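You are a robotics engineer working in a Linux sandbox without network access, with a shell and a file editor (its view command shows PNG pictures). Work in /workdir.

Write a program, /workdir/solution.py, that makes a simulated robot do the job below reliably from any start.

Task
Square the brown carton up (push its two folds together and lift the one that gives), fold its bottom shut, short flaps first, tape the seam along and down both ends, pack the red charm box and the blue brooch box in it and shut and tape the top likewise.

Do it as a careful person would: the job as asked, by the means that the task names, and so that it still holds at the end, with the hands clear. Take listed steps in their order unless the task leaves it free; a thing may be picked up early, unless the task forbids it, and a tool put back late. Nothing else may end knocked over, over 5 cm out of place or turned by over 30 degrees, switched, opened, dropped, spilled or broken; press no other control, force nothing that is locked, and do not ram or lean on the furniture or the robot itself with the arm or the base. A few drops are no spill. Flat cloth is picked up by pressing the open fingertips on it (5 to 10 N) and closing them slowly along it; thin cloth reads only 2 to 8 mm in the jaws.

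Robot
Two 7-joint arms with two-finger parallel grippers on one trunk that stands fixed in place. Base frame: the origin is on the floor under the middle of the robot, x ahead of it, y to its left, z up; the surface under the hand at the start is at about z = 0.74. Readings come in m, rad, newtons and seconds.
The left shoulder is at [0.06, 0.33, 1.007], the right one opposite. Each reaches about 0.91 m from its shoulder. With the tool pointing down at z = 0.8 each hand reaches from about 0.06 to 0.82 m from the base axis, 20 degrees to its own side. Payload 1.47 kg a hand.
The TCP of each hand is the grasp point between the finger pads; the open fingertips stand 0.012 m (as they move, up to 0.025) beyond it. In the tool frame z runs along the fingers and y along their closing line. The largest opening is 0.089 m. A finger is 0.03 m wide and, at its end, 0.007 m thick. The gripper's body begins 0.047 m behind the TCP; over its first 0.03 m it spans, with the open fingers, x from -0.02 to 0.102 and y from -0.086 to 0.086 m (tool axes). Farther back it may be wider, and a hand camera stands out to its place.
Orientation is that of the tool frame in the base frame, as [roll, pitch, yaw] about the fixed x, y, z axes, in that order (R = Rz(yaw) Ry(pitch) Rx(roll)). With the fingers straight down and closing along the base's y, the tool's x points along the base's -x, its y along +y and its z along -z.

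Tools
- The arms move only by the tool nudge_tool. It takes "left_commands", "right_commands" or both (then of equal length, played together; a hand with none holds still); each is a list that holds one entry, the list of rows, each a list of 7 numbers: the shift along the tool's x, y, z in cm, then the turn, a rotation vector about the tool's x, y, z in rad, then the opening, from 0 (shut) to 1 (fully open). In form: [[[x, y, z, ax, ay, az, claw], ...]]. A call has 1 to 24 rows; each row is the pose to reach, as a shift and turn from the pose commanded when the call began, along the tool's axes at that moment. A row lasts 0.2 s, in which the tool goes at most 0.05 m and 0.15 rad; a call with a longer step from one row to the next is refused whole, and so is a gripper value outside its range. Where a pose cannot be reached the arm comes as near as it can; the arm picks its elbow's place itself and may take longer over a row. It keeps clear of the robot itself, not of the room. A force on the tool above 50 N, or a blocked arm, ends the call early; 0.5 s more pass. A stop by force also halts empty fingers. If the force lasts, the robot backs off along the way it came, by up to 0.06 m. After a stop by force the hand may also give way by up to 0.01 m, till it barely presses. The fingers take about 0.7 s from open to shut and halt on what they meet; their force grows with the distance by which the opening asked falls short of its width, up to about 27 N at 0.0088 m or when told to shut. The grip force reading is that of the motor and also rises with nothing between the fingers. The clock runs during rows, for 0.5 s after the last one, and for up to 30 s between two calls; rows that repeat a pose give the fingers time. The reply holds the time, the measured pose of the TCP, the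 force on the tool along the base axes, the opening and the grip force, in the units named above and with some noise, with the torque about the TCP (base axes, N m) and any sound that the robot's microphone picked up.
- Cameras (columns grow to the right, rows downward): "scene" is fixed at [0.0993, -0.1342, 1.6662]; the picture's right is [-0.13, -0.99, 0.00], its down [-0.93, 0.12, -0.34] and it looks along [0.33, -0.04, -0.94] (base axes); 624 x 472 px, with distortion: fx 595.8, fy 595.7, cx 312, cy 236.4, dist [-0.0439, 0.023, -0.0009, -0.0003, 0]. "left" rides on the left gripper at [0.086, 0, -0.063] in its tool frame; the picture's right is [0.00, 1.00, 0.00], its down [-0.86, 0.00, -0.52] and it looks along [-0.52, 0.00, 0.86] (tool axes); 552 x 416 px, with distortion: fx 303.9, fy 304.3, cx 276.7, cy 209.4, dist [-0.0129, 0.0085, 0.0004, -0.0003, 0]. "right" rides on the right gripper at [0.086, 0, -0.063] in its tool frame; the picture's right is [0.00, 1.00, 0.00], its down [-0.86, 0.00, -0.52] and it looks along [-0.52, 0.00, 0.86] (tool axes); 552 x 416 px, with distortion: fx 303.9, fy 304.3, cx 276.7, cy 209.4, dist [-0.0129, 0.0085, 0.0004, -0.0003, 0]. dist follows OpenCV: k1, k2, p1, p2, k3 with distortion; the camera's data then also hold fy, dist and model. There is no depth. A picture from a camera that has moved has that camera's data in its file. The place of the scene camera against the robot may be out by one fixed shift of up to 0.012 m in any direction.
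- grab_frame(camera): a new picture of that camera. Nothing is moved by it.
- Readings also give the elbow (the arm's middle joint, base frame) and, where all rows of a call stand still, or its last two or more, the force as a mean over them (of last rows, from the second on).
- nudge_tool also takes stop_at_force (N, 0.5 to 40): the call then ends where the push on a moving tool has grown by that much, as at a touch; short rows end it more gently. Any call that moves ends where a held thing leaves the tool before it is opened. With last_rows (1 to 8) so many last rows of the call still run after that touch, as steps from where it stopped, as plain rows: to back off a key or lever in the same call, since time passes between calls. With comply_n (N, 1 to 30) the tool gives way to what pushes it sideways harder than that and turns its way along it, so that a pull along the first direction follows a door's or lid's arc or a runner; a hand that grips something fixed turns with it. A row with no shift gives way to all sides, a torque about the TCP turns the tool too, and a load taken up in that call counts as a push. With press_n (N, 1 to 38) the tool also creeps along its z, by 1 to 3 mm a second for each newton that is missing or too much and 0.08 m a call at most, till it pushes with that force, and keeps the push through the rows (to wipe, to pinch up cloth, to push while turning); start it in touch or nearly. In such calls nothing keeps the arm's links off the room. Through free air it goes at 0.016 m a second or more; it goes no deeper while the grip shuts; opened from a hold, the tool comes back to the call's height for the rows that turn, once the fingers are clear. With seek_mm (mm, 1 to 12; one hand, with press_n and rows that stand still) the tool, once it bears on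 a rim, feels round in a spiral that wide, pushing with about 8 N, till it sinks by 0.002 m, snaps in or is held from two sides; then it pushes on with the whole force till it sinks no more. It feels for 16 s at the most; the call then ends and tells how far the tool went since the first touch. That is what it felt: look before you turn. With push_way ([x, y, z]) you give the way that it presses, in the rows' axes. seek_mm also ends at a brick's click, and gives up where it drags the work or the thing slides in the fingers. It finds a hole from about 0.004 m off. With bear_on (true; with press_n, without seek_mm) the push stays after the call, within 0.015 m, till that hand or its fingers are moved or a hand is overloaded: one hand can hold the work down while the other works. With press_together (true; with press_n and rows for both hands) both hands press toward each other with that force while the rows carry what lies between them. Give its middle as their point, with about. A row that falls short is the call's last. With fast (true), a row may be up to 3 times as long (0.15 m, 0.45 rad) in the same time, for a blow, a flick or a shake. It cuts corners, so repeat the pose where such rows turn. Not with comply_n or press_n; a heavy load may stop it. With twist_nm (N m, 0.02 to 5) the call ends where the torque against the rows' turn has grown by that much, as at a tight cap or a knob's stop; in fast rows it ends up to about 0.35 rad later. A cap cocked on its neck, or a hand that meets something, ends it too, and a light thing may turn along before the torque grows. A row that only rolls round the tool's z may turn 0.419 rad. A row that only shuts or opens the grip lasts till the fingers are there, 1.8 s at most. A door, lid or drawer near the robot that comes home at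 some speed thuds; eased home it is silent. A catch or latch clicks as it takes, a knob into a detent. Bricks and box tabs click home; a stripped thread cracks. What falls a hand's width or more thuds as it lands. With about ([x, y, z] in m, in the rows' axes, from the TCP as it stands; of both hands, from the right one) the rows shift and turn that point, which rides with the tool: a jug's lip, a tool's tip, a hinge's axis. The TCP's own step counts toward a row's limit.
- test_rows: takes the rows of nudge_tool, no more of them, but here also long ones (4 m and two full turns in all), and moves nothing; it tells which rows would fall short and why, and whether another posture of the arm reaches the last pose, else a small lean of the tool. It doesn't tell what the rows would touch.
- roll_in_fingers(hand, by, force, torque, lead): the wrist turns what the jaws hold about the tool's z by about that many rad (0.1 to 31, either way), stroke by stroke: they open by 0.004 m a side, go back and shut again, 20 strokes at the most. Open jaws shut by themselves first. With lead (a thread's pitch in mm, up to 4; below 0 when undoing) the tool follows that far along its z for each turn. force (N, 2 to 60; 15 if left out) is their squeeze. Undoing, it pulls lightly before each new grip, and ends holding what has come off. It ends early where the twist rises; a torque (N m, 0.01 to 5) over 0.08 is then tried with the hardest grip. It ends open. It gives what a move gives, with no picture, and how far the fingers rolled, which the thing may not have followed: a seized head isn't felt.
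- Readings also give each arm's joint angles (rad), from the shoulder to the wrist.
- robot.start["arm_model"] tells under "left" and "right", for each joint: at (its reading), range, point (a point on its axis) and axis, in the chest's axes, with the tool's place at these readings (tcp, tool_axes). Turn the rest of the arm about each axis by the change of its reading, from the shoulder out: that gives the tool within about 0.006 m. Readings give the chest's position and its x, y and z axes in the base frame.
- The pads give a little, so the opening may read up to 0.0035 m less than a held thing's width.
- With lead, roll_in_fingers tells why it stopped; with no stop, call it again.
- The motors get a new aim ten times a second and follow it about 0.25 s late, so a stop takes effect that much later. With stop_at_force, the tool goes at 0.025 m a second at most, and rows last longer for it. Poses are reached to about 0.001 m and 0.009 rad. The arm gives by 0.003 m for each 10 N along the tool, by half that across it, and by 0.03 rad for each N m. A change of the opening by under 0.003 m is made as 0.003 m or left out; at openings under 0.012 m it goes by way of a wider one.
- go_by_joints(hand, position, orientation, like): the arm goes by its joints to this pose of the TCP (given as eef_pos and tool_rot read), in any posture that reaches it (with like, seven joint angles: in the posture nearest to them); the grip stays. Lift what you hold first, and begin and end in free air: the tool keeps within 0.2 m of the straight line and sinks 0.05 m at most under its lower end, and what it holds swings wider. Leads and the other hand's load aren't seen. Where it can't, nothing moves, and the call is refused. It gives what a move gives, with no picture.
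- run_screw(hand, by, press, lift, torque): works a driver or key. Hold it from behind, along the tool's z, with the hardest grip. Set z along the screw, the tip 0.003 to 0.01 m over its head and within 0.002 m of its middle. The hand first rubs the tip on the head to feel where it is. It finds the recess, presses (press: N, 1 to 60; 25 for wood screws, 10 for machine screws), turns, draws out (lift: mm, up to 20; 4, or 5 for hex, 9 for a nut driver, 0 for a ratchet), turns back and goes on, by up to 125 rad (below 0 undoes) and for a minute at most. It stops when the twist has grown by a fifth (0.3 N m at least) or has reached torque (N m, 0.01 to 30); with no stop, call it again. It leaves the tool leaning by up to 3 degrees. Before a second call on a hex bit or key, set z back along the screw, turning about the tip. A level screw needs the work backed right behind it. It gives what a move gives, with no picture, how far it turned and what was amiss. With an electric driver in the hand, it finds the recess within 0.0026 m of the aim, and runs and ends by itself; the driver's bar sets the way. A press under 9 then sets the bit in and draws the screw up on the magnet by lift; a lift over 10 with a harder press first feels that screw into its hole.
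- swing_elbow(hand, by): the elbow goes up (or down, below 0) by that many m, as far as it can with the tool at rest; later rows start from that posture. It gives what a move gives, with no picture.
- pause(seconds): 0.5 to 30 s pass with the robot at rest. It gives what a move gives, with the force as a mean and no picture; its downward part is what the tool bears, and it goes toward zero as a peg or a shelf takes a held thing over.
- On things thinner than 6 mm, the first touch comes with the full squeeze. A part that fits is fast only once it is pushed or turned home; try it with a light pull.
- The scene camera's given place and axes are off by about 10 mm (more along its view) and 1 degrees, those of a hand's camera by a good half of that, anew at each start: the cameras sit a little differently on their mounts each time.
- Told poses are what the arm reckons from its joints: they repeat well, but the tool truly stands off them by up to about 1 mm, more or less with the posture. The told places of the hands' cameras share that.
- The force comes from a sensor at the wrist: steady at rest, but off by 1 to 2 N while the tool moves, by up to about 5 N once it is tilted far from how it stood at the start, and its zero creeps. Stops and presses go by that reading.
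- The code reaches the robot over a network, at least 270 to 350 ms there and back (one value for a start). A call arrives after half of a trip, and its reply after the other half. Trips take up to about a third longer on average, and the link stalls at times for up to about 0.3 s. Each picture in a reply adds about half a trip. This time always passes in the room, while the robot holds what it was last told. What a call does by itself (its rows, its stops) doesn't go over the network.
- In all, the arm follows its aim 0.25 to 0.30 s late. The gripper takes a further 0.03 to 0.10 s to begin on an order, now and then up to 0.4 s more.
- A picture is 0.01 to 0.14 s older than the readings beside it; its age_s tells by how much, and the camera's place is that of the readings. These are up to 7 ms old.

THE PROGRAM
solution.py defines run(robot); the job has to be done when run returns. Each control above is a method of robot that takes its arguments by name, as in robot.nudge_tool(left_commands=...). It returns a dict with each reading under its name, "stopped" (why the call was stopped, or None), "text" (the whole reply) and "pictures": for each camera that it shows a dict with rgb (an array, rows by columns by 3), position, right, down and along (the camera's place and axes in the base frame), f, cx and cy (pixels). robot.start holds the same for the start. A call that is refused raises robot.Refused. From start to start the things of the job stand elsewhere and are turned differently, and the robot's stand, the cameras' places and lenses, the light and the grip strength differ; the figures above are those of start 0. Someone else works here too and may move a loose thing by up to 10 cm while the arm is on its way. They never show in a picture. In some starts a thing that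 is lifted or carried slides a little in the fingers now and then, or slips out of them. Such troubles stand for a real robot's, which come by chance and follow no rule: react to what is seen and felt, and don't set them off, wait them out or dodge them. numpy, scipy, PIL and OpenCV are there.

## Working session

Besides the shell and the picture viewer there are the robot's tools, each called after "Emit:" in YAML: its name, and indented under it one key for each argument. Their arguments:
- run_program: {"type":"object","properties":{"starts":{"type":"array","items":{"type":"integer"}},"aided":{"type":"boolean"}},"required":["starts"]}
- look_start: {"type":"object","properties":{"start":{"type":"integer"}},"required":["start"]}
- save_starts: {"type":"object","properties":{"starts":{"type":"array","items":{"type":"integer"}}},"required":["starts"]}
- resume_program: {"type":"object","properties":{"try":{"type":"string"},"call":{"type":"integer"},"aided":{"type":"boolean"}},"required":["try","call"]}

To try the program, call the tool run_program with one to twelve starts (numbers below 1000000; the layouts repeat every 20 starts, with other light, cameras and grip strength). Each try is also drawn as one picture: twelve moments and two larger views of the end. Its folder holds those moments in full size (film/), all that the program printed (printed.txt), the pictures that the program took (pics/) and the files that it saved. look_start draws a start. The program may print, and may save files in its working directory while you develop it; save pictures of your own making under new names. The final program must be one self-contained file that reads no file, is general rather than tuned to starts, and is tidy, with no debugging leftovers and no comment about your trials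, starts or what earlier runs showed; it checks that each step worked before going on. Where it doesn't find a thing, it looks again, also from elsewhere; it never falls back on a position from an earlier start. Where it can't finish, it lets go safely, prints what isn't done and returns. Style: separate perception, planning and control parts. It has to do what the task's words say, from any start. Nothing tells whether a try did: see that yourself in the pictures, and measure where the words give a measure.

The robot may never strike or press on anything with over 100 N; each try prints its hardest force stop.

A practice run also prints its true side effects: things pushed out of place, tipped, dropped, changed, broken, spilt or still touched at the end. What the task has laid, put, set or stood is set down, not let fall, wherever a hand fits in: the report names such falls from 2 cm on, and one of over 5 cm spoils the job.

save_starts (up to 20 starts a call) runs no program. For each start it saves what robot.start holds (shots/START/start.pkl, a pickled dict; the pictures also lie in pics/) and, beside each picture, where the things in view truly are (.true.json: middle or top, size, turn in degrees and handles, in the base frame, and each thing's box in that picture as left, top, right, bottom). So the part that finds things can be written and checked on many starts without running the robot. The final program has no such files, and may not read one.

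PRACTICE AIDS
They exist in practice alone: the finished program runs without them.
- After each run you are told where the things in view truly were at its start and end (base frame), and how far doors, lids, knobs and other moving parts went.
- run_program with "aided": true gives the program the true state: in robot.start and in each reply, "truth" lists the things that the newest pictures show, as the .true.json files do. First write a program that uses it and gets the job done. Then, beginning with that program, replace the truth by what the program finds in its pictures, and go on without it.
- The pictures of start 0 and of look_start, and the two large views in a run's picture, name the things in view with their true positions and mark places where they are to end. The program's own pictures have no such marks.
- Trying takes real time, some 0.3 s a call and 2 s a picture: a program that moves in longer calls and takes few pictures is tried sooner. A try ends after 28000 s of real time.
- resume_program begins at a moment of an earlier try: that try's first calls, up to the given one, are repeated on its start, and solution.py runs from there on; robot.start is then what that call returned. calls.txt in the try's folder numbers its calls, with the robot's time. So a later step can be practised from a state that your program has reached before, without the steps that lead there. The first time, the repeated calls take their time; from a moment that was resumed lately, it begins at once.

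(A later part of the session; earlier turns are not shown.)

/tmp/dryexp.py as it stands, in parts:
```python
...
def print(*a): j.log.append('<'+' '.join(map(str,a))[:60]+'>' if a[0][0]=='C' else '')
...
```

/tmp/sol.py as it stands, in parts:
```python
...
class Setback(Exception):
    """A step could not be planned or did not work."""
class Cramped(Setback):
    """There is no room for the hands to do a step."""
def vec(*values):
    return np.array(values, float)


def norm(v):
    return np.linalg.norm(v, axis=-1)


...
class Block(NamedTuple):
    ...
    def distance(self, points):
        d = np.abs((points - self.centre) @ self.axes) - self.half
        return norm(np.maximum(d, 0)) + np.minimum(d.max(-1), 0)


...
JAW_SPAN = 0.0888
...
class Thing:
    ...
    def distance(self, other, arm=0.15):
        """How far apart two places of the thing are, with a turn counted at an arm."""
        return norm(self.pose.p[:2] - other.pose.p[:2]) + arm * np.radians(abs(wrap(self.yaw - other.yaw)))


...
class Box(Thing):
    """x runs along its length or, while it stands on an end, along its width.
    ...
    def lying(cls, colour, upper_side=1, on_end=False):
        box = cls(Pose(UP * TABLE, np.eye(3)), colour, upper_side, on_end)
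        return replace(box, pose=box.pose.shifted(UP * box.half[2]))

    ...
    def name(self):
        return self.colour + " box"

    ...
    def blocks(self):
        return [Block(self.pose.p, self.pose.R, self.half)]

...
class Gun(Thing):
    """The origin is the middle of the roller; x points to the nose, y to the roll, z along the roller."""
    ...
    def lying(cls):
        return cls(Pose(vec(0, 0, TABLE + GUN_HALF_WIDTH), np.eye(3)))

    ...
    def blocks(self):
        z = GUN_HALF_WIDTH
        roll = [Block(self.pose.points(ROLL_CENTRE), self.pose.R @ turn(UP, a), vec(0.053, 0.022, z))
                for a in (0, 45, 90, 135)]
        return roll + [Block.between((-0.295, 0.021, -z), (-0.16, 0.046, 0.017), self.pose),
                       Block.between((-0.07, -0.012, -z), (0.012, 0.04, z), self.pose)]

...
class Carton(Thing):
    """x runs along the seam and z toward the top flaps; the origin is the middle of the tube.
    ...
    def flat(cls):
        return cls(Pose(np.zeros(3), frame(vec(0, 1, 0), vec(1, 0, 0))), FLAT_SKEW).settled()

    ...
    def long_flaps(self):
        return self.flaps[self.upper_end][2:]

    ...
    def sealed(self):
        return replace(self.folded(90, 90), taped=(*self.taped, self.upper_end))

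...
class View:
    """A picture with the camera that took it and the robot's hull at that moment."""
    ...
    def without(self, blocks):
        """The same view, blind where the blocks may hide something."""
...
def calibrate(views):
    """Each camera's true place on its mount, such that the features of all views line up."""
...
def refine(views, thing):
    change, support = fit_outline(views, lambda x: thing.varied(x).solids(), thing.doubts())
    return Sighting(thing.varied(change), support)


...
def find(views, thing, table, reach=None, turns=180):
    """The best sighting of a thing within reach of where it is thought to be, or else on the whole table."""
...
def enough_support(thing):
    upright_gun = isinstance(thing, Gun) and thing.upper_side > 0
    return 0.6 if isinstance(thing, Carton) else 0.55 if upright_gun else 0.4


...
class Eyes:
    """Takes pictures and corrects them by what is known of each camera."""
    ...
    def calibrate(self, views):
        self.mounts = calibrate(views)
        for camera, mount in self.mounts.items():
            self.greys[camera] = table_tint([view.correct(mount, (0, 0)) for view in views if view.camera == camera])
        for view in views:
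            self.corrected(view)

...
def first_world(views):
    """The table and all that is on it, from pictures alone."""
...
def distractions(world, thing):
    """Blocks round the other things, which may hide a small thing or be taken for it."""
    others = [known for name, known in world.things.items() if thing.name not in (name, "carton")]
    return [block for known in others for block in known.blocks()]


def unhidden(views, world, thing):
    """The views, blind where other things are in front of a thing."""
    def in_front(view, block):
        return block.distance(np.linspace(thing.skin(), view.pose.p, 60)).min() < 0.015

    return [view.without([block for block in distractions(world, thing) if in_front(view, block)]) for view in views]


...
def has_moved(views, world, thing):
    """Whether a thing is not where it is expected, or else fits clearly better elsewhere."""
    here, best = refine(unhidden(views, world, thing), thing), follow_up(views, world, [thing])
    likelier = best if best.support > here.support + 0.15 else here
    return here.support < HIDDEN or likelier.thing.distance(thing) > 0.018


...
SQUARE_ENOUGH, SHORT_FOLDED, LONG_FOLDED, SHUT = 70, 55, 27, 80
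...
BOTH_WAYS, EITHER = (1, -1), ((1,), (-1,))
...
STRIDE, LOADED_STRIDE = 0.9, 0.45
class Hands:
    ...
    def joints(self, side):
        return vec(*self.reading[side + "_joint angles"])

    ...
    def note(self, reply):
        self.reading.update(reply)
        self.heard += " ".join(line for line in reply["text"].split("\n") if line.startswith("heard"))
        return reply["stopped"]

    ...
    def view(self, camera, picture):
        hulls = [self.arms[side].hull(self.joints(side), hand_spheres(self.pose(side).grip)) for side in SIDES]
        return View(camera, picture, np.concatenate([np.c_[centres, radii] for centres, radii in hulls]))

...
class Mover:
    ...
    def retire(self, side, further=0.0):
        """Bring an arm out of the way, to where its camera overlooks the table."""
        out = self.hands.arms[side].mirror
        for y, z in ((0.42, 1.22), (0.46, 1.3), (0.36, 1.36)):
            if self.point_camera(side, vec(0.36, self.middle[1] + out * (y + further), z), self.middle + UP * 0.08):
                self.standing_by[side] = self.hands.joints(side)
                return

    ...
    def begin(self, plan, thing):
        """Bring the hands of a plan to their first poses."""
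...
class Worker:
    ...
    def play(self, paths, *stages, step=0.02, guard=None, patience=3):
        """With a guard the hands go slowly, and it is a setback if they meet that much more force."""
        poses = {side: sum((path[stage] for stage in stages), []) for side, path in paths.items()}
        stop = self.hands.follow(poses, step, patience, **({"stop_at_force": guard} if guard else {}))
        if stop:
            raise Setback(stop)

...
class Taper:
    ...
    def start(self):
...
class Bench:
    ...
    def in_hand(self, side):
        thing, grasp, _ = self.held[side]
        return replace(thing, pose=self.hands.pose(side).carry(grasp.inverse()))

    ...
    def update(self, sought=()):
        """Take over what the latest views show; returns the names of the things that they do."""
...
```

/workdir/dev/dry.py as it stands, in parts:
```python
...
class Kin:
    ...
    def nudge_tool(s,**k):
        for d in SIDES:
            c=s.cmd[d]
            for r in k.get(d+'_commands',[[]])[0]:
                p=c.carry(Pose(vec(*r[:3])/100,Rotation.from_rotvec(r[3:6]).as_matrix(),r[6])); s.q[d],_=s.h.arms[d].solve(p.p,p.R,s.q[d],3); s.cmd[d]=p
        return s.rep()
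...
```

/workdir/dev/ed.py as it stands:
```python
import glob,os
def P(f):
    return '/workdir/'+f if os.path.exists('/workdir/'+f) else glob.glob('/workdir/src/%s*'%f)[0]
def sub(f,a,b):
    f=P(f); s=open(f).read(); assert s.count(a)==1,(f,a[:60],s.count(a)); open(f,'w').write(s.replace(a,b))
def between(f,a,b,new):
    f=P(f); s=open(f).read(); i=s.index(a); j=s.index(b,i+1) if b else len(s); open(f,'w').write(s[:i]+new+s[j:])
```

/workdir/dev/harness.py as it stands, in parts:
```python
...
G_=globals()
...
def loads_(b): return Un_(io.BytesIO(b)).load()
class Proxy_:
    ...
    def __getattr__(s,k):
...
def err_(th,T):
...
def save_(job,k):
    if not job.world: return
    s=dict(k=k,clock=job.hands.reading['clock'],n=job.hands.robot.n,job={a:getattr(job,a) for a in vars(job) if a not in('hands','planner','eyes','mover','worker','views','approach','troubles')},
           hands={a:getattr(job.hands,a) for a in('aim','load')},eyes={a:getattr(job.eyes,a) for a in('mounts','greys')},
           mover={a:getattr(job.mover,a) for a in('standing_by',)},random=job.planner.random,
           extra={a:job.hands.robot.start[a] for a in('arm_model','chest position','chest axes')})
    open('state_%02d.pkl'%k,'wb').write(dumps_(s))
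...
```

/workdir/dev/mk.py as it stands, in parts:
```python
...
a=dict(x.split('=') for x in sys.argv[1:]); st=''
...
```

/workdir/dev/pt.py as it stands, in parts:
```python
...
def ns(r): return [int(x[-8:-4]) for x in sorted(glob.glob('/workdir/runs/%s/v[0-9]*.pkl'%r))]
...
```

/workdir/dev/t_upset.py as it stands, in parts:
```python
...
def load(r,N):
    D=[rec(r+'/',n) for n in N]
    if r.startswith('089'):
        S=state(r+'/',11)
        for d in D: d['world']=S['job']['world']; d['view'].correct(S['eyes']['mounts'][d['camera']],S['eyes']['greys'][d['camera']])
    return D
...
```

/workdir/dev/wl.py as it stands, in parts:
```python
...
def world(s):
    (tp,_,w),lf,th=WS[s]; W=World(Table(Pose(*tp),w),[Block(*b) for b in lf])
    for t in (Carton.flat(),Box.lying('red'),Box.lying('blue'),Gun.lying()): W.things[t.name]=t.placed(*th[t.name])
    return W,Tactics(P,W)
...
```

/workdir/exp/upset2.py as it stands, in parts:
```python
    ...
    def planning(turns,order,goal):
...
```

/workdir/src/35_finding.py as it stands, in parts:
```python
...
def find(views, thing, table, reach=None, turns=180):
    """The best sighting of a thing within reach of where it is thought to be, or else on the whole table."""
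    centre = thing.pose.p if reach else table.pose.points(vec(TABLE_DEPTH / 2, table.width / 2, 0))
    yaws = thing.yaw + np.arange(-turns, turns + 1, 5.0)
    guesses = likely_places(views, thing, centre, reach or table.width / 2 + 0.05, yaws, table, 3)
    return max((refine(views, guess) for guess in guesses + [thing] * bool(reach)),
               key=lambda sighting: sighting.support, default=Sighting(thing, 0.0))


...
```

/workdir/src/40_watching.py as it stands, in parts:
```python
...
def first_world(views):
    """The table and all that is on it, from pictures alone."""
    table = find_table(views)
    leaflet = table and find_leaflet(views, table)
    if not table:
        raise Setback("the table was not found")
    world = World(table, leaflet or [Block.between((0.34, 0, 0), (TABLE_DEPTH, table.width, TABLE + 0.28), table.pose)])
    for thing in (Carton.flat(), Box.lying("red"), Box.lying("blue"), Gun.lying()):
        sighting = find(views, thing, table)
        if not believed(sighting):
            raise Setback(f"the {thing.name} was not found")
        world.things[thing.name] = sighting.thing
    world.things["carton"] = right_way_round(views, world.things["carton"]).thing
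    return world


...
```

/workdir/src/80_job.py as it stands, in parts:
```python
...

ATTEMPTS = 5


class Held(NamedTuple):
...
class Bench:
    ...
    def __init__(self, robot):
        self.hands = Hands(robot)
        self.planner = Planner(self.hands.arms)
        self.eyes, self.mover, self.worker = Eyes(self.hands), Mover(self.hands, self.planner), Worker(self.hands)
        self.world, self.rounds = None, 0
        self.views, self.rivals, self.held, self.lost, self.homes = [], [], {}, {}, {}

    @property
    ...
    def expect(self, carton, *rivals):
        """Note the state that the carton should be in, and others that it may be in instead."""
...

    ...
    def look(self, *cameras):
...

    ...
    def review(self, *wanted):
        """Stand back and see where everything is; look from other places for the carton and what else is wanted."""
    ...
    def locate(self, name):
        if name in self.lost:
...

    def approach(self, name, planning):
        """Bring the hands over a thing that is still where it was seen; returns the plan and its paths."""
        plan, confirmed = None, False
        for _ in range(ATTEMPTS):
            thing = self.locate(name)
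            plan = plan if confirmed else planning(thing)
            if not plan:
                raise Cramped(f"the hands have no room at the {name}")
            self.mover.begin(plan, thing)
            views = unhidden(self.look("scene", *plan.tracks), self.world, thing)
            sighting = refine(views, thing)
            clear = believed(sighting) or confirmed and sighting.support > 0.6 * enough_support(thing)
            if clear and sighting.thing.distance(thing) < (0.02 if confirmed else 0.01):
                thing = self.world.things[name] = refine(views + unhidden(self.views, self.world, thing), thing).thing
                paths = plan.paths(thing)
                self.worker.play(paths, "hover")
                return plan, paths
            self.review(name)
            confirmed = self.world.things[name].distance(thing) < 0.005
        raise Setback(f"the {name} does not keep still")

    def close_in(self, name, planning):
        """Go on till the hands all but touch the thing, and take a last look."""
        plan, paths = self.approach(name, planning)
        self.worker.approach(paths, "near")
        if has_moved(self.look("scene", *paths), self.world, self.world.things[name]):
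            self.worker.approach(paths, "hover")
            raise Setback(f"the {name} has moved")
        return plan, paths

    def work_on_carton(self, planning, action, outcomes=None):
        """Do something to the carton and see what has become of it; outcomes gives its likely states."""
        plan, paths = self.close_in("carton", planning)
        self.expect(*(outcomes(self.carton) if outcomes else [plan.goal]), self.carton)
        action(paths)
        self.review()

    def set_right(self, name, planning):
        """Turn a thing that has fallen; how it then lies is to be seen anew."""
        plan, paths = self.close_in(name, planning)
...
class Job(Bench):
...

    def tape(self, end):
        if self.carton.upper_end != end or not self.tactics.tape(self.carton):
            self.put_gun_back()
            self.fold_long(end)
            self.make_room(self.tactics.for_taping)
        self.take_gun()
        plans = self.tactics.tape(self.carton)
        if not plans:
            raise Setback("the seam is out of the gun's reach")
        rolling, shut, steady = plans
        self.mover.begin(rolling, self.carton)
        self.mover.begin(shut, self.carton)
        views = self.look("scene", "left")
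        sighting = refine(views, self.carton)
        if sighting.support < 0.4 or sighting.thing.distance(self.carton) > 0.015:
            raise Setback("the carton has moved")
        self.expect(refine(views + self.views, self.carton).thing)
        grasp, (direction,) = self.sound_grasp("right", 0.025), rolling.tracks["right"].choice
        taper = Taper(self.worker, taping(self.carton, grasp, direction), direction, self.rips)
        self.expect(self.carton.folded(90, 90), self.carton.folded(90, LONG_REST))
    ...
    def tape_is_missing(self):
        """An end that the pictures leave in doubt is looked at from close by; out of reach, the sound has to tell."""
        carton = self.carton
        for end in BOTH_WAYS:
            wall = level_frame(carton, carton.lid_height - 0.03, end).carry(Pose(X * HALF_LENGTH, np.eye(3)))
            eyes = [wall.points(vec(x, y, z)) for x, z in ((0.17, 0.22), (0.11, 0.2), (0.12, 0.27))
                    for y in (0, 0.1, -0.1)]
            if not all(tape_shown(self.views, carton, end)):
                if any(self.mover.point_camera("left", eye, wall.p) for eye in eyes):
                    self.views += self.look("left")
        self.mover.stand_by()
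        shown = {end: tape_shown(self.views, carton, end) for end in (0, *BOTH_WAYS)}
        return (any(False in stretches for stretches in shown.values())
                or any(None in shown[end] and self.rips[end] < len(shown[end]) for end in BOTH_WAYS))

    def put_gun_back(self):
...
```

```bash
cd /workdir && cat > /tmp/e.py <<'EOF'
exec(open('/workdir/dev/ed.py').read())
sub('40','''    for thing in (Carton.flat(), Box.lying("red"), Box.lying("blue"), Gun.lying()):
        sighting = find(views, thing, table)
''','''    for thing in (Carton.flat(), Gun.lying(), Box.lying("red"), Box.lying("blue")):
        sighting = find([view.without(distractions(world, thing)) for view in views], thing, table)
''')
sub('35','''reach or table.width / 2 + 0.05, yaws, table, 3)''','''reach or table.width / 2 + 0.05, yaws, table, 3 if reach else 6)''')
sub('80','''        self.views, self.rivals, self.held, self.lost, self.homes = [], [], {}, {}, {}
''','''        self.views, self.rivals = [], []
        self.held, self.lost, self.doubted, self.homes = {}, {}, {}, {}
''')
between('80','    def approach(self, name, planning):','    def work_on_carton','''    def approach(self, name, planning):
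        """Bring the hands over a thing that is still where it was seen; returns the plan and its paths.

        The hands hide much of it there, so less is asked of that view each time a free one shows it unmoved.
        """
        plan, confirmed = None, 0
        for _ in range(ATTEMPTS):
            thing = self.locate(name)
            plan = plan if confirmed else planning(thing)
            if not plan:
                raise Cramped(f"the hands have no room at the {name}")
            self.mover.begin(plan, thing)
            views = unhidden(self.look("scene", *plan.tracks), self.world, thing)
            sighting = refine(views, thing)
            clear = sighting.support >= enough_support(thing) * (0.6 if confirmed else 1.0)
            there = clear and sighting.thing.distance(thing) < (0.02 if confirmed else 0.01)
            if there:
                thing = self.world.things[name] = refine(views + unhidden(self.views, self.world, thing), thing).thing
            if there or confirmed > 1:
                paths = plan.paths(thing)
                self.worker.play(paths, "hover")
                return plan, paths
            self.review(name)
            confirmed = confirmed + 1 if self.world.things[name].distance(thing) < UNMOVED else 0
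        raise Setback(f"the {name} does not keep still")

    def close_in(self, name, planning):
        """Go on till the hands all but touch the thing, and take a last look, unless that has misled here before."""
        plan, paths = self.approach(name, planning)
        self.worker.approach(paths, "near")
        thing, doubted = self.world.things[name], self.doubted.pop(name, None)
        misleading = doubted and doubted.distance(thing) < UNMOVED
        if not misleading and has_moved(self.look("scene", *paths), self.world, thing):
            self.doubted[name] = thing
            self.worker.approach(paths, "hover")
            raise Setback(f"the {name} has moved")
        return plan, paths

''')
sub('80','''ATTEMPTS = 5
''','''ATTEMPTS = 5
UNMOVED = 0.006
''')
sub('80','''    def tape(self, end):
        if self.carton.upper_end != end''','''    def tape(self, end):
        if not self.is_taped(end):
            self.lay_tape(end)
            self.mover.retire("left")
            self.put_gun_back()
            if not self.is_taped(end):
                raise Setback("the tape does not cover the seam and both ends")
        self.expect(self.carton.sealed())
        self.rips.clear()

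    def lay_tape(self, end):
        if self.carton.upper_end != end''')
between('80','''        self.review()
        if self.carton.long_flaps.min() < SHUT''','''        for end in BOTH_WAYS:
            wall =''','''
    def is_taped(self, end):
        return self.carton.upper_end == end and self.carton.long_flaps.min() > SHUT and not self.tape_is_missing()

    def tape_is_missing(self):
        """An end that the pictures leave in doubt is looked at from close by; out of reach, the sound has to tell."""
        carton = self.carton
''')
EOF
python3 /tmp/e.py; sed -n '/    def tape(self, end)/,/    def take_box/p' src/80_job.py; sed -n '/^def taping/,/^def shutting/p' src/55_skills.py; ls -d runs/* | sed 's/.*start//' | sort -n | uniq | wc -l
```

```text
    def tape(self, end):
        if not self.is_taped(end):
            self.lay_tape(end)
            self.mover.retire("left")
            self.put_gun_back()
            if not self.is_taped(end):
                raise Setback("the tape does not cover the seam and both ends")
        self.expect(self.carton.sealed())
        self.rips.clear()

    def lay_tape(self, end):
        if self.carton.upper_end != end or not self.tactics.tape(self.carton):
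            self.put_gun_back()
            self.fold_long(end)
            self.make_room(self.tactics.for_taping)
        self.take_gun()
        plans = self.tactics.tape(self.carton)
        if not plans:
            raise Setback("the seam is out of the gun's reach")
        rolling, shut, steady = plans
        self.mover.begin(rolling, self.carton)
        self.mover.begin(shut, self.carton)
        views = self.look("scene", "left")
        sighting = refine(views, self.carton)
        if sighting.support < 0.4 or sighting.thing.distance(self.carton) > 0.015:
            raise Setback("the carton has moved")
        self.expect(refine(views + self.views, self.carton).thing)
        grasp, (direction,) = self.sound_grasp("right", 0.025), rolling.tracks["right"].choice
        taper = Taper(self.worker, taping(self.carton, grasp, direction), direction, self.rips)
        self.expect(self.carton.folded(90, 90), self.carton.folded(90, LONG_REST))
        with self.worker.holding(shut.paths(self.carton)):
            taper.start()
        self.mover.stand_by("left")
        taper.cross()
        self.mover.begin(steady, self.carton)
        with self.worker.holding(steady.paths(self.carton)):
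            taper.finish()

    def is_taped(self, end):
        return self.carton.upper_end == end and self.carton.long_flaps.min() > SHUT and not self.tape_is_missing()

    def tape_is_missing(self):
        """An end that the pictures leave in doubt is looked at from close by; out of reach, the sound has to tell."""
        carton = self.carton
        for end in BOTH_WAYS:
            wall = level_frame(carton, carton.lid_height - 0.03, end).carry(Pose(X * HALF_LENGTH, np.eye(3)))
            eyes = [wall.points(vec(x, y, z)) for x, z in ((0.17, 0.22), (0.11, 0.2), (0.12, 0.27))
                    for y in (0, 0.1, -0.1)]
            if not all(tape_shown(self.views, carton, end)):
                if any(self.mover.point_camera("left", eye, wall.p) for eye in eyes):
                    self.views += self.look("left")
        self.mover.stand_by()
        shown = {end: tape_shown(self.views, carton, end) for end in (0, *BOTH_WAYS)}
        return (any(False in stretches for stretches in shown.values())
                or any(None in shown[end] and self.rips[end] < len(shown[end]) for end in BOTH_WAYS))

    def put_gun_back(self):
        home = self.homes.get(Gun.name)
        if home and (self.held or not self.locate(Gun.name).lies_like(home)):
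            self.take_gun()
            self.put_down("right", home)
            if not self.locate(Gun.name).lies_like(home):
                raise Setback("the tape gun is not in its place")
        self.homes.pop(Gun.name, None)

    def take_box(self, box):
def taping(carton, grasp, direction):
    """Roll the gun up one end, along the seam and down the other end, and tilt its blade through the tape."""
    def gun(along, height, tilt):
        nose = leaning(-X, tilt)
        return Pose(vec(along, 0, height), np.column_stack([nose, np.cross(Y, nose), Y])).carry(grasp)

    wall, lid, tails = HALF_LENGTH + BOARD + ROLLER, ROLLER - 0.005, (-0.014, -0.031, -0.05)
    return located(
        level_frame(carton, carton.lid_height, direction),
        hover=[gun(-wall - 0.03, 0.0, 5)],
        near=[gun(-wall - 0.012, tails[-1], 5)],
        climb=[gun(0.012 - wall, height, 5) for height in reversed(tails)],
        onto=[gun(0.007 - wall, 0.004, 5), gun(-0.104, lid + 0.003, 5)],
        start=[gun(-0.095, lid, 5), gun(-0.05, lid, 5)],
        along=[gun(0.0, lid, 15), gun(0.045, lid - 0.001, 32), gun(0.088, lid - 0.003, 50)],
        corner=[gun(wall - 0.008, lid + 0.001, 50), gun(wall + 0.001, 0.002, 50), gun(wall + 0.005, -0.006, 50),
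                gun(wall + 0.005, tails[0], 50)],
        down=[gun(wall - 0.008, height, 50) for height in tails],
        cut=[gun(wall - 0.007, tails[-1], 41), gun(wall - 0.004, tails[-1], 35)],
        leave=[gun(wall + 0.025, tails[-1] + 0.005, 35), gun(wall + 0.03, 0.06, 35)])


def gun_taking(gun):
    """Take the gun by its handle. Its nose would droop, but the tilted hand's palm props its tail."""
    around = GUN_GRASP.gripping(0.55)
    return located(gun.pose, hover=[around.shifted(vec(0.01, 0, 0.085))], near=[around],
                   lift=[GUN_GRASP.shifted(UP * 0.03), GUN_GRASP.shifted(vec(0.04, 0, 0.09))])


def righting_course(gun, goal):
    """A fallen gun on its way to a goal; one that lies the wrong way up is there tilted onto its roll."""
    lift = UP * 0.02 * (not gun.upper_side)
    across = [Gun(gun.pose.toward(goal.pose, t).shifted(lift)) for t in np.linspace(0, 1, 7)]
    return [gun, *across, *(map(goal.rolled, (20, 40, 58, 74)) if gun.upper_side < 0 else [goal])]


def righting(course, camera, lean):
    """Lead a gun by its handle, with its head on the table; carry one that stands by its roll, and nudge it over."""
    gun = course[0]
    up = gun.pose.R[2]
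    spot, grip = (GUN_GRASP.p - X * 0.022, 0.7) if gun.upper_side else (ROLL_CENTRE + up * 0.03, 1.0)
    grasp = Pose(spot, frame(X * sin(lean) - up * cos(lean), X * camera))
    first, *holds, last = (there.pose.carry(grasp) for there in course)
    around, free = first.gripping(grip), last.gripping(grip)
    if gun.upper_side:
        leave = [free._replace(R=hold.R) for hold in reversed(holds[6:])]
    else:
        arc = ((0.012, 0.0), (0.05, 0.024), (0.1, 0.024))
        leave = [free.shifted(UP * rise - course[-1].pose.R[:, 2] * by) for by, rise in arc]
    return dict(hover=[around.shifted(UP * 0.085)], near=[around], carry=[hold.shifted(UP * 0.003) for hold in holds],
                down=[last], release=[free], leave=[*leave, leave[-1].shifted(UP * 0.085)])


def putting_back(thing, grasp, open_grip):
    """Set a thing down where it is to lie, and let go of it."""
    free = grasp.gripping(open_grip)
    return located(thing.pose, hover=[grasp.shifted(vec(0.02, 0, 0.09))], near=[grasp.shifted(UP * 0.02)], down=[grasp],
                   release=[free], leave=[free.shifted(vec(0.01, 0, 0.085))])


class Berth(NamedTuple):
    """A box's place in the carton, and how the hand holds it so as to fit in there too."""
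    along: float
    across: float
    yaw: float
    roll: float
    pitch: float
    offset: float


BERTHS = {"red": Berth(0.036, -0.010, 39, -8, -24, 0.027), "blue": Berth(-0.047, 0.018, 33, 12, 7, -0.019)}


def box_grasp(box):
    berth, grip = BERTHS[box.colour], 2 * box.half[1] / JAW_SPAN
    R = turn(Y, berth.pitch) @ np.diag([1.0, -1.0, -1.0])
    return tip_at(vec(berth.offset, 0, box.half[2] - 0.014), R, grip).gripping(grip - 0.004 / JAW_SPAN)


def box_taking(box, end):
    hold = box_grasp(box)
    around = hold.gripping(1.0)
    return located(level_frame(box, box.pose.p[2], end), hover=[around.shifted(UP * 0.08)], near=[around],
                   lift=[hold.shifted(UP * 0.02), hold.shifted(UP * 0.09)])


def laying_down(box, there, camera, lean):
    """Take a box that stands on an end by its top, and lay it on its base at another place and turn."""
    grip = 2 * box.half[0] / JAW_SPAN
    grasp = tip_at(vec(0, 0.002, box.half[2] - 0.022), frame(leaning(-Y, lean), Y * camera), grip)

    def hand(t, lift=0.0):
        R = turn(X, 90 * t)
        tipped = glide(box, there, t).carry(Pose(UP * (np.abs(R[2]) @ box.half + lift), R))
        return tipped.carry(grasp).gripping(grip - 0.004 / JAW_SPAN)

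    around, free = hand(0).gripping(1.0), hand(1).gripping(1.0)
    return dict(hover=[around.shifted(UP * 0.08)], near=[around], carry=[hand(t, 0.01) for t in np.linspace(0, 1, 9)],
                down=[hand(1)], release=[free], leave=[free.shifted(UP * 0.08)])


def packing(carton, box, grasp, end, mirror):
    """Lower a box to its berth, or to the berth's mirror image, and let go of it."""
    berth = BERTHS[box.colour]
    R = turn(UP, berth.yaw * mirror) @ turn(X, berth.roll * mirror)
    hold = Pose(vec(berth.along, berth.across * mirror, np.abs(R[2]) @ box.half), R).carry(grasp)
    free = hold.gripping((2 * box.half[1] + 0.006) / JAW_SPAN)
    return located(level_frame(carton, carton.floor_height, end), hover=[hold.shifted(UP * 0.195)],
                   near=[hold.shifted(UP * 0.016)], down=[hold], release=[free], leave=[free.shifted(UP * 0.195)])


106
```

```bash
cd /workdir && cat > dev/t_surveys.py <<'EOF'
# first_world on every recorded survey; unaided runs borrow the hulls of a harness run of the same layout
exec(open('/workdir/dev/pt.py').read())
part=int(sys.argv[1])
def pic(f):
    d=json.load(open(f[:-4]+'.json')); d['rgb']=cv2.imread(f)[...,::-1]; return d
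R=sorted(x.split('/')[-1] for x in glob.glob('/workdir/runs/*_start*') if int(x.split('/')[-1][:3])>=47)
num=lambda r:int(r.split('start')[1])
def first(r):
    F=[f for f in sorted(glob.glob('/workdir/runs/%s/pics/*.png'%r)) if '000_' not in f]
    k=next((i for i,f in enumerate(F) if 'scene' in f),0)
    return F[:k+3] if k>=6 and int(F[0].split('/')[-1][:3])<40 else []
H={}
for r in R:
    N=ns(r)
    if N and N[0]<30:
        H.setdefault(num(r)%20,[]).extend({k:v for k,v in loads_(open('/workdir/runs/%s/v%04d.pkl'%(r,n),'rb').read()).items() if k in('camera','pic','spheres','T')} for n in N[:11])
done=set()
for r in reversed(R):
    s=num(r); F=first(r)
    if s in done or not F or s%2!=part or s%20 not in H: continue
    done.add(s); V=[]; off=0
    for f in F:
        p=pic(f); cam=f.split('_')[-1][:-4]
        dist=lambda d:norm(vec(*d['pic']['position'])-p['position'])+0.1*norm(vec(*d['pic']['right'])-p['right'])
        d=min((d for d in reversed(H[s%20]) if d['camera']==cam),key=dist); off=max(off,dist(d)*(cam!='scene')); V.append(View(cam,p,d['spheres']))
    T={}
    for d in H[s%20]: T.update(d['T'])
    Eyes(None).calibrate(V); sup=[]; f0=find
    def find(*a,**k): x=f0(*a,**k); sup.append(x.support); return x
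    try: W=first_world(V); e=[err_(t,T) for t in W.things.values()]
    except Setback as x: e=[str(x)]
    find=f0
    mx=lambda x:max(abs(int(v)) for v in x.split('/')[0].split(',')) if '/' in x else -1
    print('%d:%s e%d%s'%(s,'/'.join('%.0f'%(x*100) for x in sup),max(map(mx,e)),' hull?'*int(off>0.02)),*(e if max(map(mx,e))>6 or len(e)<4 else []),end=' | ',flush=True)
EOF
(timeout 560 python3 dev/t_surveys.py 0 > /tmp/a.txt 2>&1 &); timeout 560 python3 dev/t_surveys.py 1 2>&1 | tail -c 4000; sleep 15; echo; tail -c 4000 /tmp/a.txt
```

```text
163:98/94/100/86 e2 | 161:99/95/99/94 e1 | 159:98/91/100/93 e3 | 157:94/93/100/92 e3 | 155:99/98/99/94 e2 | 153:96/89/99/96 e2 | 151:95/89/99/96 e2 | 149:99/95/100/97 e2 | 147:93/97/99/97 e1 | 145:98/93/98/95 e3 | 141:99/93/100/90 e1 | 97:90/92/98/82 e3 | 139:99/90/100/96 e2 | 115:98/94/99/96 e2 | 113:97/90/98/94 e3 | 107:99/94/99/95 e2 | 103:98/96/100/90 e2 | 79:90/83/95/86 e2 | 61:100/92/100/94 e1 | 53:99/92/100/96 e2 | 45:89/85/94/85 e3 | 119:99/94/100/94 e3 | 99:94/89/95/89 e1 | 95:99/91/99/96 e2 | 85:97/94/98/97 e2 | 81:98/94/100/86 e1 | 77:93/94/100/93 e1 | 75:99/92/100/95 e3 | 73:92/86/92/83 e3 | 71:93/93/99/98 e3 | 69:98/95/97/92 e2 | 67:98/94/99/87 e2 | 63:96/95/99/88 e2 | 55:100/89/99/92 e3 | 47:98/95/99/96 e2 | 35:95/93/100/94 e2 | 25:100/93/99/91 e1 | 15:96/89/99/89 e3 | 43:89/92/90/83 e3 | 41:91/95/99/87 e2 | 33:97/91/100/94 e2 | 29:98/94/100/92 e2 | 27:92/95/99/89 e1 | 23:98/95/100/90 e2 | 21:99/96/100/90 e1 | 19:94/90/99/96 e2 | 17:90/95/100/92 e2 | 11:99/94/97/92 e2 | 9:99/93/100/96 e5 | 7:95/95/99/90 e1 | 5:100/92/99/93 e3 | 13:98/92/100/95 e2 | 3:97/92/97/87 e4 | 1:99/95/100/96 e1 | 
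160:98/86/100/95 e3 | 164:98/93/99/91 e2 | 154:98/91/99/94 e2 | 152:93/93/87/71 e2 | 150:97/97/99/91 e2 | 148:98/91/99/98 e2 | 146:99/90/100/94 e2 | 142:98/86/100/96 e3 | 144:95/96/99/97 e1 | 140:99/88/100/91 e2 | 98:100/96/99/94 e2 | 136:98/96/99/96 e3 | 116:98/95/99/90 e2 | 112:96/89/100/93 e1 | 102:97/88/98/91 e1 | 100:98/90/100/96 e1 | 48:95/81/99/97 e2 | 44:92/92/98/92 e3 | 42:98/84/98/91 e2 | 96:96/95/97/96 e2 | 92:98/92/99/97 e3 | 90:94/93/99/93 e3 | 88:98/92/98/90 e2 | 86:97/90/97/95 e2 | 84:96/95/99/93 e2 | 80:99/94/100/96 e3 | 78:99/96/99/94 e2 | 76:99/94/99/92 e3 | 74:98/92/99/93 e2 | 62:99/96/96/89 e2 | 60:99/90/100/94 e2 | 52:99/96/99/93 e3 | 50:96/96/99/92 e1 | 46:99/88/98/95 e1 | 6:97/88/99/95 e2 | 40:99/89/100/96 e4 | 32:96/96/98/86 e4 | 28:92/91/92/86 e2 | 24:96/93/99/91 e2 | 36:99/95/99/95 e3 | 30:98/96/98/88 e2 | 22:96/87/99/95 e3 | 20:99/98/100/95 e3 | 18:99/96/100/93 e2 | 14:94/87/96/91 e4 | 8:99/91/95/89 e2 | 2:100/87/100/94 e3 | 16:98/96/100/96 e1 | 10:96/95/100/90 e3 | 4:87/93/93/89 e1 | 12:98/93/100/99 e3 | 
```

```bash
cd /workdir && cat > exp/drops.py <<'EOF'
def PRE_(job,R):
    rng=np.random.default_rng(int(abs(np.asarray(R.start['pictures']['scene']['rgb'],float).sum()))%100000 if 'scene' in R.start.get('pictures',{}) else 1)
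    H,M=job.hands,job.mover; st=dict(leg=0,want=-1,count=None)
    TN={'tape gun':'red tape gun','red box':'red charm box','blue box':'blue brooch box'}
    at0=job.attempt
    def attempt(name,step):
        st.update(leg=0,want=int(rng.integers(2)) if name.startswith('tape') else 0 if name.startswith('pack') else -1,count=None)
        return at0(name,step)
    type(job).attempt=lambda s,*a:attempt(*a)
    ro0=M.routes
    def routes(goals,order):
        r=ro0(goals,order)
        for side in r or ():
            if side in job.held:
                n=int(np.ceil(np.abs(np.diff([H.joints(side),*r[side]],axis=0)).max(1)/LOADED_STRIDE).sum())
                if st['leg']==st['want']: st.update(count=int(rng.integers(n))+1,of=n); st['k']=st['count']
                st['leg']+=1
        return r
    M.routes=routes
    def go(**a):
        rep=Proxy_.__getattr__(R,'go_by_joints')(**a); side=a['hand']
        if st['count'] and side in job.held and not rep['stopped']:
            st['count']-=1
            if not st['count']:
                g=H.aim[side].grip; o=min(1.0,rep[side+'_opening']/JAW_SPAN+0.14); H.note(rep); th=job.in_hand(side)
                rep=dict(R.nudge_tool(**{side+'_commands':[[[0,0,0,0,0,0,o]]*5]}))
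                rep=dict(R.nudge_tool(**{side+'_commands':[[[0,0,0,0,0,0,g]]]})); rep['stopped']='TESTDROP held thing left'
                print('   #%d DROP %s leg %d hop %d/%d at %s'%(R.n,th.name,st['want'],st['k'],st['of'],th.blocks()[0].centre))
        return rep
    R.go_by_joints=go
    rc0=job.recover; cnt=[20]
    def recover():
        cnt[0]+=1; save_(job,cnt[0]); print('   #%d saved %d'%(R.n,cnt[0])); return rc0()
    type(job).recover=lambda s:recover()
    p0=G_['print']
    G_['print']=lambda *a:p0('   '+a[0],*a[1:]) if 'TESTDROP' in str(a[0]) else p0(*a)
EOF
cat dev/mk.py; python3 dev/mk.py retry=1 exp=exp/drops.py && python3 -c "import solution"; sed -n '/if __name__/,$p' dev/dry.py | head -20; timeout 400 python3 dev/dry.py 3 2>&1 | tail -5 | cut -c1-600
```

```text
# usage: mk.py [from=run:k] [end=k] [verb=a,b] [exp=file] [retry=1]
import sys,glob,base64,zlib,pickletools
a=dict(x.split('=') for x in sys.argv[1:]); st=''
src=''.join(open(f).read() for f in sorted(glob.glob('/workdir/src/[1-8]*.py')))+open('/workdir/dev/harness.py').read()
if 'from' in a:
    g={'__name__':'__main__'}; exec(src,g); st=[]
    for f in a['from'].split(','):
        r,k=f.split(':'); d=sorted(glob.glob('/workdir/runs/%s*'%r))[0]; b=open(glob.glob(d+'/**/state_%02d.pkl'%int(k),recursive=True)[0],'rb').read(); st.append(base64.b64encode(zlib.compress(b)).decode())
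        print('resume',d.split('/')[-1],'call',g['loads_'](b)['n'])
src+='STATE_=%r\nEND_=%s\nVERB_=%r\nRETRY_=%s\n'%(st,a.get('end',99),a['verb'].split(',') if 'verb' in a else [],a.get('retry',0))
if 'exp' in a: src+=open(a['exp']).read()
open('/workdir/solution.py','w').write(src); compile(src,'s','exec')
if __name__=='__main__':
  for k in map(int,sys.argv[1:]):
    R=Kin(k); j=Dry(R); j.k=k; j.log=[]; j.done=set(); j.r=np.random.default_rng(k+1000*int(os.environ.get('S',0))); t0=time.time(); pr=print
    def print(*a,**kw): pr(*a,**kw) if V else j.log.append('<'+' '.join(map(str,a))[:110]+'>')
    try: j.do()
    except Exception: j.log.append(traceback.format_exc()[-700:])
    print=pr; print(k,'n%d %.0fs'%(R.n,time.time()-t0),*j.log,flush=True)
3 n447 73s drag squa tipp 1.0 shor carr long gun_ TAPE 1.6 .........yy tipp 1.3 tipp carr box_ pack box_ pack shor carr long gun_ TAPE 1.4 y.........y
```

Emit:
run_program:
  starts: [200,201,202,203,204,206,208,210,211,213,215,218]
  aided: true

```text
start 200: the program ran to its end; ended at 754 s after 431 calls; force stops 0; side effects: none; picture: runs/097_start200/film.png
truly, at the start (base frame, m): brown carton middle [0.413, -0.212, 0.742], turned -109.0 degrees; red charm box middle [0.511, 0.015, 0.755], turned 173.0 degrees; brown carton inside top [0.371, -0.198, 0.818], turned -109.0 degrees; blue brooch box middle [0.338, -0.003, 0.757], turned 3.0 degrees; brown carton back top flap middle [0.449, -0.383, 0.751], turned to 0.0 degrees (shut 90.0, open 0.0); brown carton back wall middle [0.365, -0.354, 0.751], turned to 178.0 degrees (shut 90.0, open 0.0); red tape gun middle [0.385, -0.55, 0.769], turned 1.0 degrees; brown carton front top flap middle [0.497, -0.241, 0.742], turned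 to 0.0 degrees (shut 90.0, open 0.0); brown carton back bottom flap middle [0.281, -0.326, 0.751], turned to 0.0 degrees (shut 90.0, open 0.0); brown carton left top flap middle [0.503, -0.211, 0.748], turned to 0.0 degrees (shut 90.0, open 0.0); carton leaflet middle [0.668, -0.22, 0.873], turned -88.0 degrees; brown carton left wall middle [0.423, -0.184, 0.748], turned to 2.0 degrees (shut 90.0, open 0.0); brown carton left bottom flap middle [0.342, -0.156, 0.748], turned to 0.0 degrees (shut 90.0, open 0.0); brown carton front bottom flap middle [0.329, -0.184, 0.742], turned to 0.0 degrees (shut 90.0, open 0.0)
truly, at the end (base frame, m): brown carton middle [0.294, -0.148, 0.866], turned -148.0 degrees; red charm box middle [0.467, 0.04, 0.755], turned 167.0 degrees; brown carton inside top [0.335, -0.213, 0.911], turned -148.0 degrees; blue brooch box middle [0.339, -0.002, 0.757], turned 3.0 degrees; brown carton front bottom flap middle [0.31, -0.173, 0.941], turned to 52.0 degrees (shut 90.0, open 0.0); brown carton left bottom flap middle [0.39, -0.177, 0.914], turned to 88.7 degrees (shut 90.0, open 0.0); brown carton left wall middle [0.423, -0.159, 0.866], turned to 87.6 degrees (shut 90.0, open 0.0); brown carton back bottom flap middle [0.356, -0.259, 0.944], turned to 45.0 degrees (shut 90.0, open 0.0); brown carton right bottom flap middle [0.275, -0.252, 0.914], turned to 88.5 degrees (shut 90.0, open 0.0); brown carton back wall middle [0.37, -0.282, 0.866], turned to 92.4 degrees (shut 90.0, open 0.0); red tape gun middle [0.566, 0.078, 0.78], turned -137.0 degrees
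truly, parts that move: brown carton back top flap turns from 90 (shut) to 0 (open) degrees: 0 at the start, -0.1 to 2 on the way, -0.1 at the end; brown carton back wall turns from 90 (shut) to 0 (open) degrees: 178 at the start, 45 to 178 on the way, 92.4 at the end; brown carton front top flap turns from 90 (shut) to 0 (open) degrees: 0 at the start, -1 to 1.1 on the way, 1.1 at the end; brown carton back bottom flap turns from 90 (shut) to 0 (open) degrees: 0 at the start, -2.2 to 90.3 on the way, 45 at the end; brown carton left top flap turns from 90 (shut) to 0 (open) degrees: 0 at the start, 0 to 0.7 on the way, 0.7 at the end; brown carton left wall turns from 90 (shut) to 0 (open) degrees: 2 at the start, 2 to 135 on the way, 87.6 at the end; brown carton left bottom flap turns from 90 (shut) to 0 (open) degrees: 0 at the start, 0 to 122.8 on the way, 88.7 at the end; brown carton front bottom flap turns from 90 (shut) to 0 (open) degrees: 0 at the start, -0.1 to 90.7 on the way, 52 at the end
Could not tape the bottom yet: the tape gun was not found
Could not tape the bottom yet: the tape gun was not found
Could not tape the bottom yet: the tape gun was not found
Could not tape the bottom yet: the tape gun was not found
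end #431 t=747 real 1305

start 201: the program ran to its end; ended at 1393 s after 781 calls; force stops 0; side effects: order brooch was dropped, not set down; picture: runs/097_start201/film.png
truly, at the start (base frame, m): brown carton middle [0.572, -0.11, 0.742], turned -91.0 degrees; red charm box middle [0.637, 0.117, 0.755], turned 106.0 degrees; brown carton inside top [0.528, -0.11, 0.818], turned -91.0 degrees; blue brooch box middle [0.495, 0.1, 0.757], turned -98.0 degrees; brown carton back bottom flap middle [0.48, -0.258, 0.751], turned to 0.0 degrees (shut 90.0, open 0.0); brown carton back wall middle [0.569, -0.26, 0.751], turned to 178.0 degrees (shut 90.0, open 0.0); brown carton front bottom flap middle [0.483, -0.109, 0.742], turned to 0.0 degrees (shut 90.0, open 0.0); brown carton back top flap middle [0.658, -0.262, 0.751], turned to 0.0 degrees (shut 90.0, open 0.0); brown carton left bottom flap middle [0.488, -0.079, 0.748], turned to 0.0 degrees (shut 90.0, open 0.0); brown carton left wall middle [0.573, -0.08, 0.748], turned to 2.0 degrees (shut 90.0, open 0.0); brown carton front top flap middle [0.661, -0.112, 0.742], turned to 0.0 degrees (shut 90.0, open 0.0); brown carton left top flap middle [0.658, -0.082, 0.748], turned to 0.0 degrees (shut 90.0, open 0.0); red tape gun middle [0.656, -0.5, 0.769], turned 12.0 degrees
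truly, at the end (base frame, m): brown carton middle [0.552, 0.033, 0.792], turned -21.0 degrees; red charm box middle [0.562, -0.061, 0.762], turned 110.0 degrees; blue brooch box middle [0.508, -0.02, 0.764], turned -64.0 degrees; brown carton front top flap middle [0.541, 0.004, 0.866], turned to 52.9 degrees (shut 90.0, open 0.0); brown carton left top flap middle [0.464, -0.015, 0.84], turned to 88.8 degrees (shut 90.0, open 0.0); brown carton back top flap middle [0.515, -0.085, 0.866], turned to 53.0 degrees (shut 90.0, open 0.0); brown carton left wall middle [0.428, -0.003, 0.792], turned to 87.4 degrees (shut 90.0, open 0.0); brown carton right top flap middle [0.592, -0.066, 0.84], turned to 88.8 degrees (shut 90.0, open 0.0)
truly, parts that move: brown carton back bottom flap turns from 90 (shut) to 0 (open) degrees: 0 at the start, -0.2 to 90.7 on the way, 90.1 at the end; brown carton back wall turns from 90 (shut) to 0 (open) degrees: 178 at the start, 45 to 178 on the way, 92.6 at the end; brown carton front bottom flap turns from 90 (shut) to 0 (open) degrees: 0 at the start, -2.3 to 90.3 on the way, 90 at the end; brown carton back top flap turns from 90 (shut) to 0 (open) degrees: 0 at the start, -2.3 to 90.3 on the way, 53 at the end; brown carton left bottom flap turns from 90 (shut) to 0 (open) degrees: 0 at the start, 0 to 128.8 on the way, 89.8 at the end; brown carton left wall turns from 90 (shut) to 0 (open) degrees: 2 at the start, 2 to 135 on the way, 87.4 at the end; brown carton front top flap turns from 90 (shut) to 0 (open) degrees: 0 at the start, 0 to 90.7 on the way, 52.9 at the end; brown carton left top flap turns from 90 (shut) to 0 (open) degrees: 0 at the start, 0 to 126.9 on the way, 88.8 at the end
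Could not pack the red box yet: stopped in row 8 (left hand): the held thing left the tool; the commanded pose is now the measured
Could not tape the top yet: the right arm did not get through: stopped (right hand): the held thing left the tool; the commanded p
Could not tape the top yet: the gun did not meet the carton
Could not tape the top yet: the gun did not meet the carton
Could not tape the top yet: the gun did not meet the carton
end #781 t=1392 real 2679

start 202: the program ran to its end; ended at 1365 s after 746 calls; force stops 0; side effects: none; picture: runs/097_start202/film.png
truly, at the start (base frame, m): brown carton middle [0.363, -0.117, 0.742], turned -71.0 degrees; red charm box middle [0.615, 0.036, 0.755], turned 85.0 degrees; brown carton inside top [0.321, -0.131, 0.818], turned -71.0 degrees; blue brooch box middle [0.484, 0.072, 0.757], turned -131.0 degrees; brown carton back wall middle [0.412, -0.259, 0.751], turned to 178.0 degrees (shut 90.0, open 0.0); red tape gun middle [0.389, -0.503, 0.769], turned -1.0 degrees; brown carton back top flap middle [0.496, -0.23, 0.751], turned to 0.0 degrees (shut 90.0, open 0.0); brown carton back bottom flap middle [0.327, -0.287, 0.751], turned to 0.0 degrees (shut 90.0, open 0.0); brown carton left top flap middle [0.434, -0.061, 0.748], turned to 0.0 degrees (shut 90.0, open 0.0); carton leaflet middle [0.713, -0.245, 0.873], turned -94.0 degrees; brown carton front top flap middle [0.447, -0.088, 0.742], turned to 0.0 degrees (shut 90.0, open 0.0); brown carton left wall middle [0.354, -0.088, 0.748], turned to 2.0 degrees (shut 90.0, open 0.0); brown carton left bottom flap middle [0.273, -0.116, 0.748], turned to 0.0 degrees (shut 90.0, open 0.0); brown carton front bottom flap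 middle [0.279, -0.145, 0.742], turned to 0.0 degrees (shut 90.0, open 0.0)
truly, at the end (base frame, m): brown carton middle [0.395, -0.096, 0.792], turned 32.0 degrees; brown carton front top flap middle [0.415, -0.129, 0.843], turned to 90.3 degrees (shut 90.0, open 0.0); brown carton right top flap middle [0.498, -0.125, 0.839], turned to 90.0 degrees (shut 90.0, open 0.0)
truly, parts that move: brown carton back wall turns from 90 (shut) to 0 (open) degrees: 178 at the start, 45 to 178 on the way, 92.6 at the end; brown carton back top flap turns from 90 (shut) to 0 (open) degrees: 0 at the start, -2.3 to 90.3 on the way, 90.3 at the end; brown carton back bottom flap turns from 90 (shut) to 0 (open) degrees: 0 at the start, -2.2 to 90.3 on the way, 90.1 at the end; brown carton left top flap turns from 90 (shut) to 0 (open) degrees: 0 at the start, 0 to 129.1 on the way, 90 at the end; brown carton front top flap turns from 90 (shut) to 0 (open) degrees: 0 at the start, -0.3 to 90.3 on the way, 90.3 at the end; brown carton left wall turns from 90 (shut) to 0 (open) degrees: 2 at the start, 2 to 135 on the way, 87.4 at the end; brown carton left bottom flap turns from 90 (shut) to 0 (open) degrees: 0 at the start, 0 to 125.9 on the way, 89.9 at the end; brown carton front bottom flap turns from 90 (shut) to 0 (open) degrees: 0 at the start, -0.2 to 90.7 on the way, 90.1 at the end
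Could not tape the bottom yet: the tape gun had slid in the fingers
Could not put the tape gun back yet: the hands have no room at the tape gun
Could not put the tape gun back yet: the hands have no room at the tape gun
Could not put the tape gun back yet: the hands have no room at the tape gun
Could not put the tape gun back yet: the hands have no room at the tape gun
Could not put the tape gun back yet: the hands have no room at the tape gun
end #746 t=1341 real 2723

start 203: the program ran to its end; ended at 1267 s after 710 calls; force stops 0; side effects: order brooch was dropped, not set down; picture: runs/097_start203/film.png
truly, at the start (base frame, m): red charm box middle [0.623, 0.004, 0.755], turned -94.0 degrees; brown carton inside top [0.501, -0.124, 0.818], turned -96.0 degrees; blue brooch box middle [0.608, 0.129, 0.757], turned 67.0 degrees; brown carton back bottom flap middle [0.442, -0.269, 0.751], turned to 0.0 degrees (shut 90.0, open 0.0); brown carton front bottom flap middle [0.457, -0.119, 0.742], turned to 0.0 degrees (shut 90.0, open 0.0); brown carton back wall middle [0.53, -0.277, 0.751], turned to 178.0 degrees (shut 90.0, open 0.0); brown carton left bottom flap middle [0.463, -0.09, 0.748], turned to 0.0 degrees (shut 90.0, open 0.0); brown carton left wall middle [0.548, -0.098, 0.748], turned to 2.0 degrees (shut 90.0, open 0.0); brown carton back top flap middle [0.619, -0.286, 0.751], turned to 0.0 degrees (shut 90.0, open 0.0); brown carton front top flap middle [0.633, -0.137, 0.742], turned to 0.0 degrees (shut 90.0, open 0.0); brown carton left top flap middle [0.632, -0.106, 0.748], turned to 0.0 degrees (shut 90.0, open 0.0); red tape gun middle [0.543, -0.492, 0.769], turned -1.0 degrees
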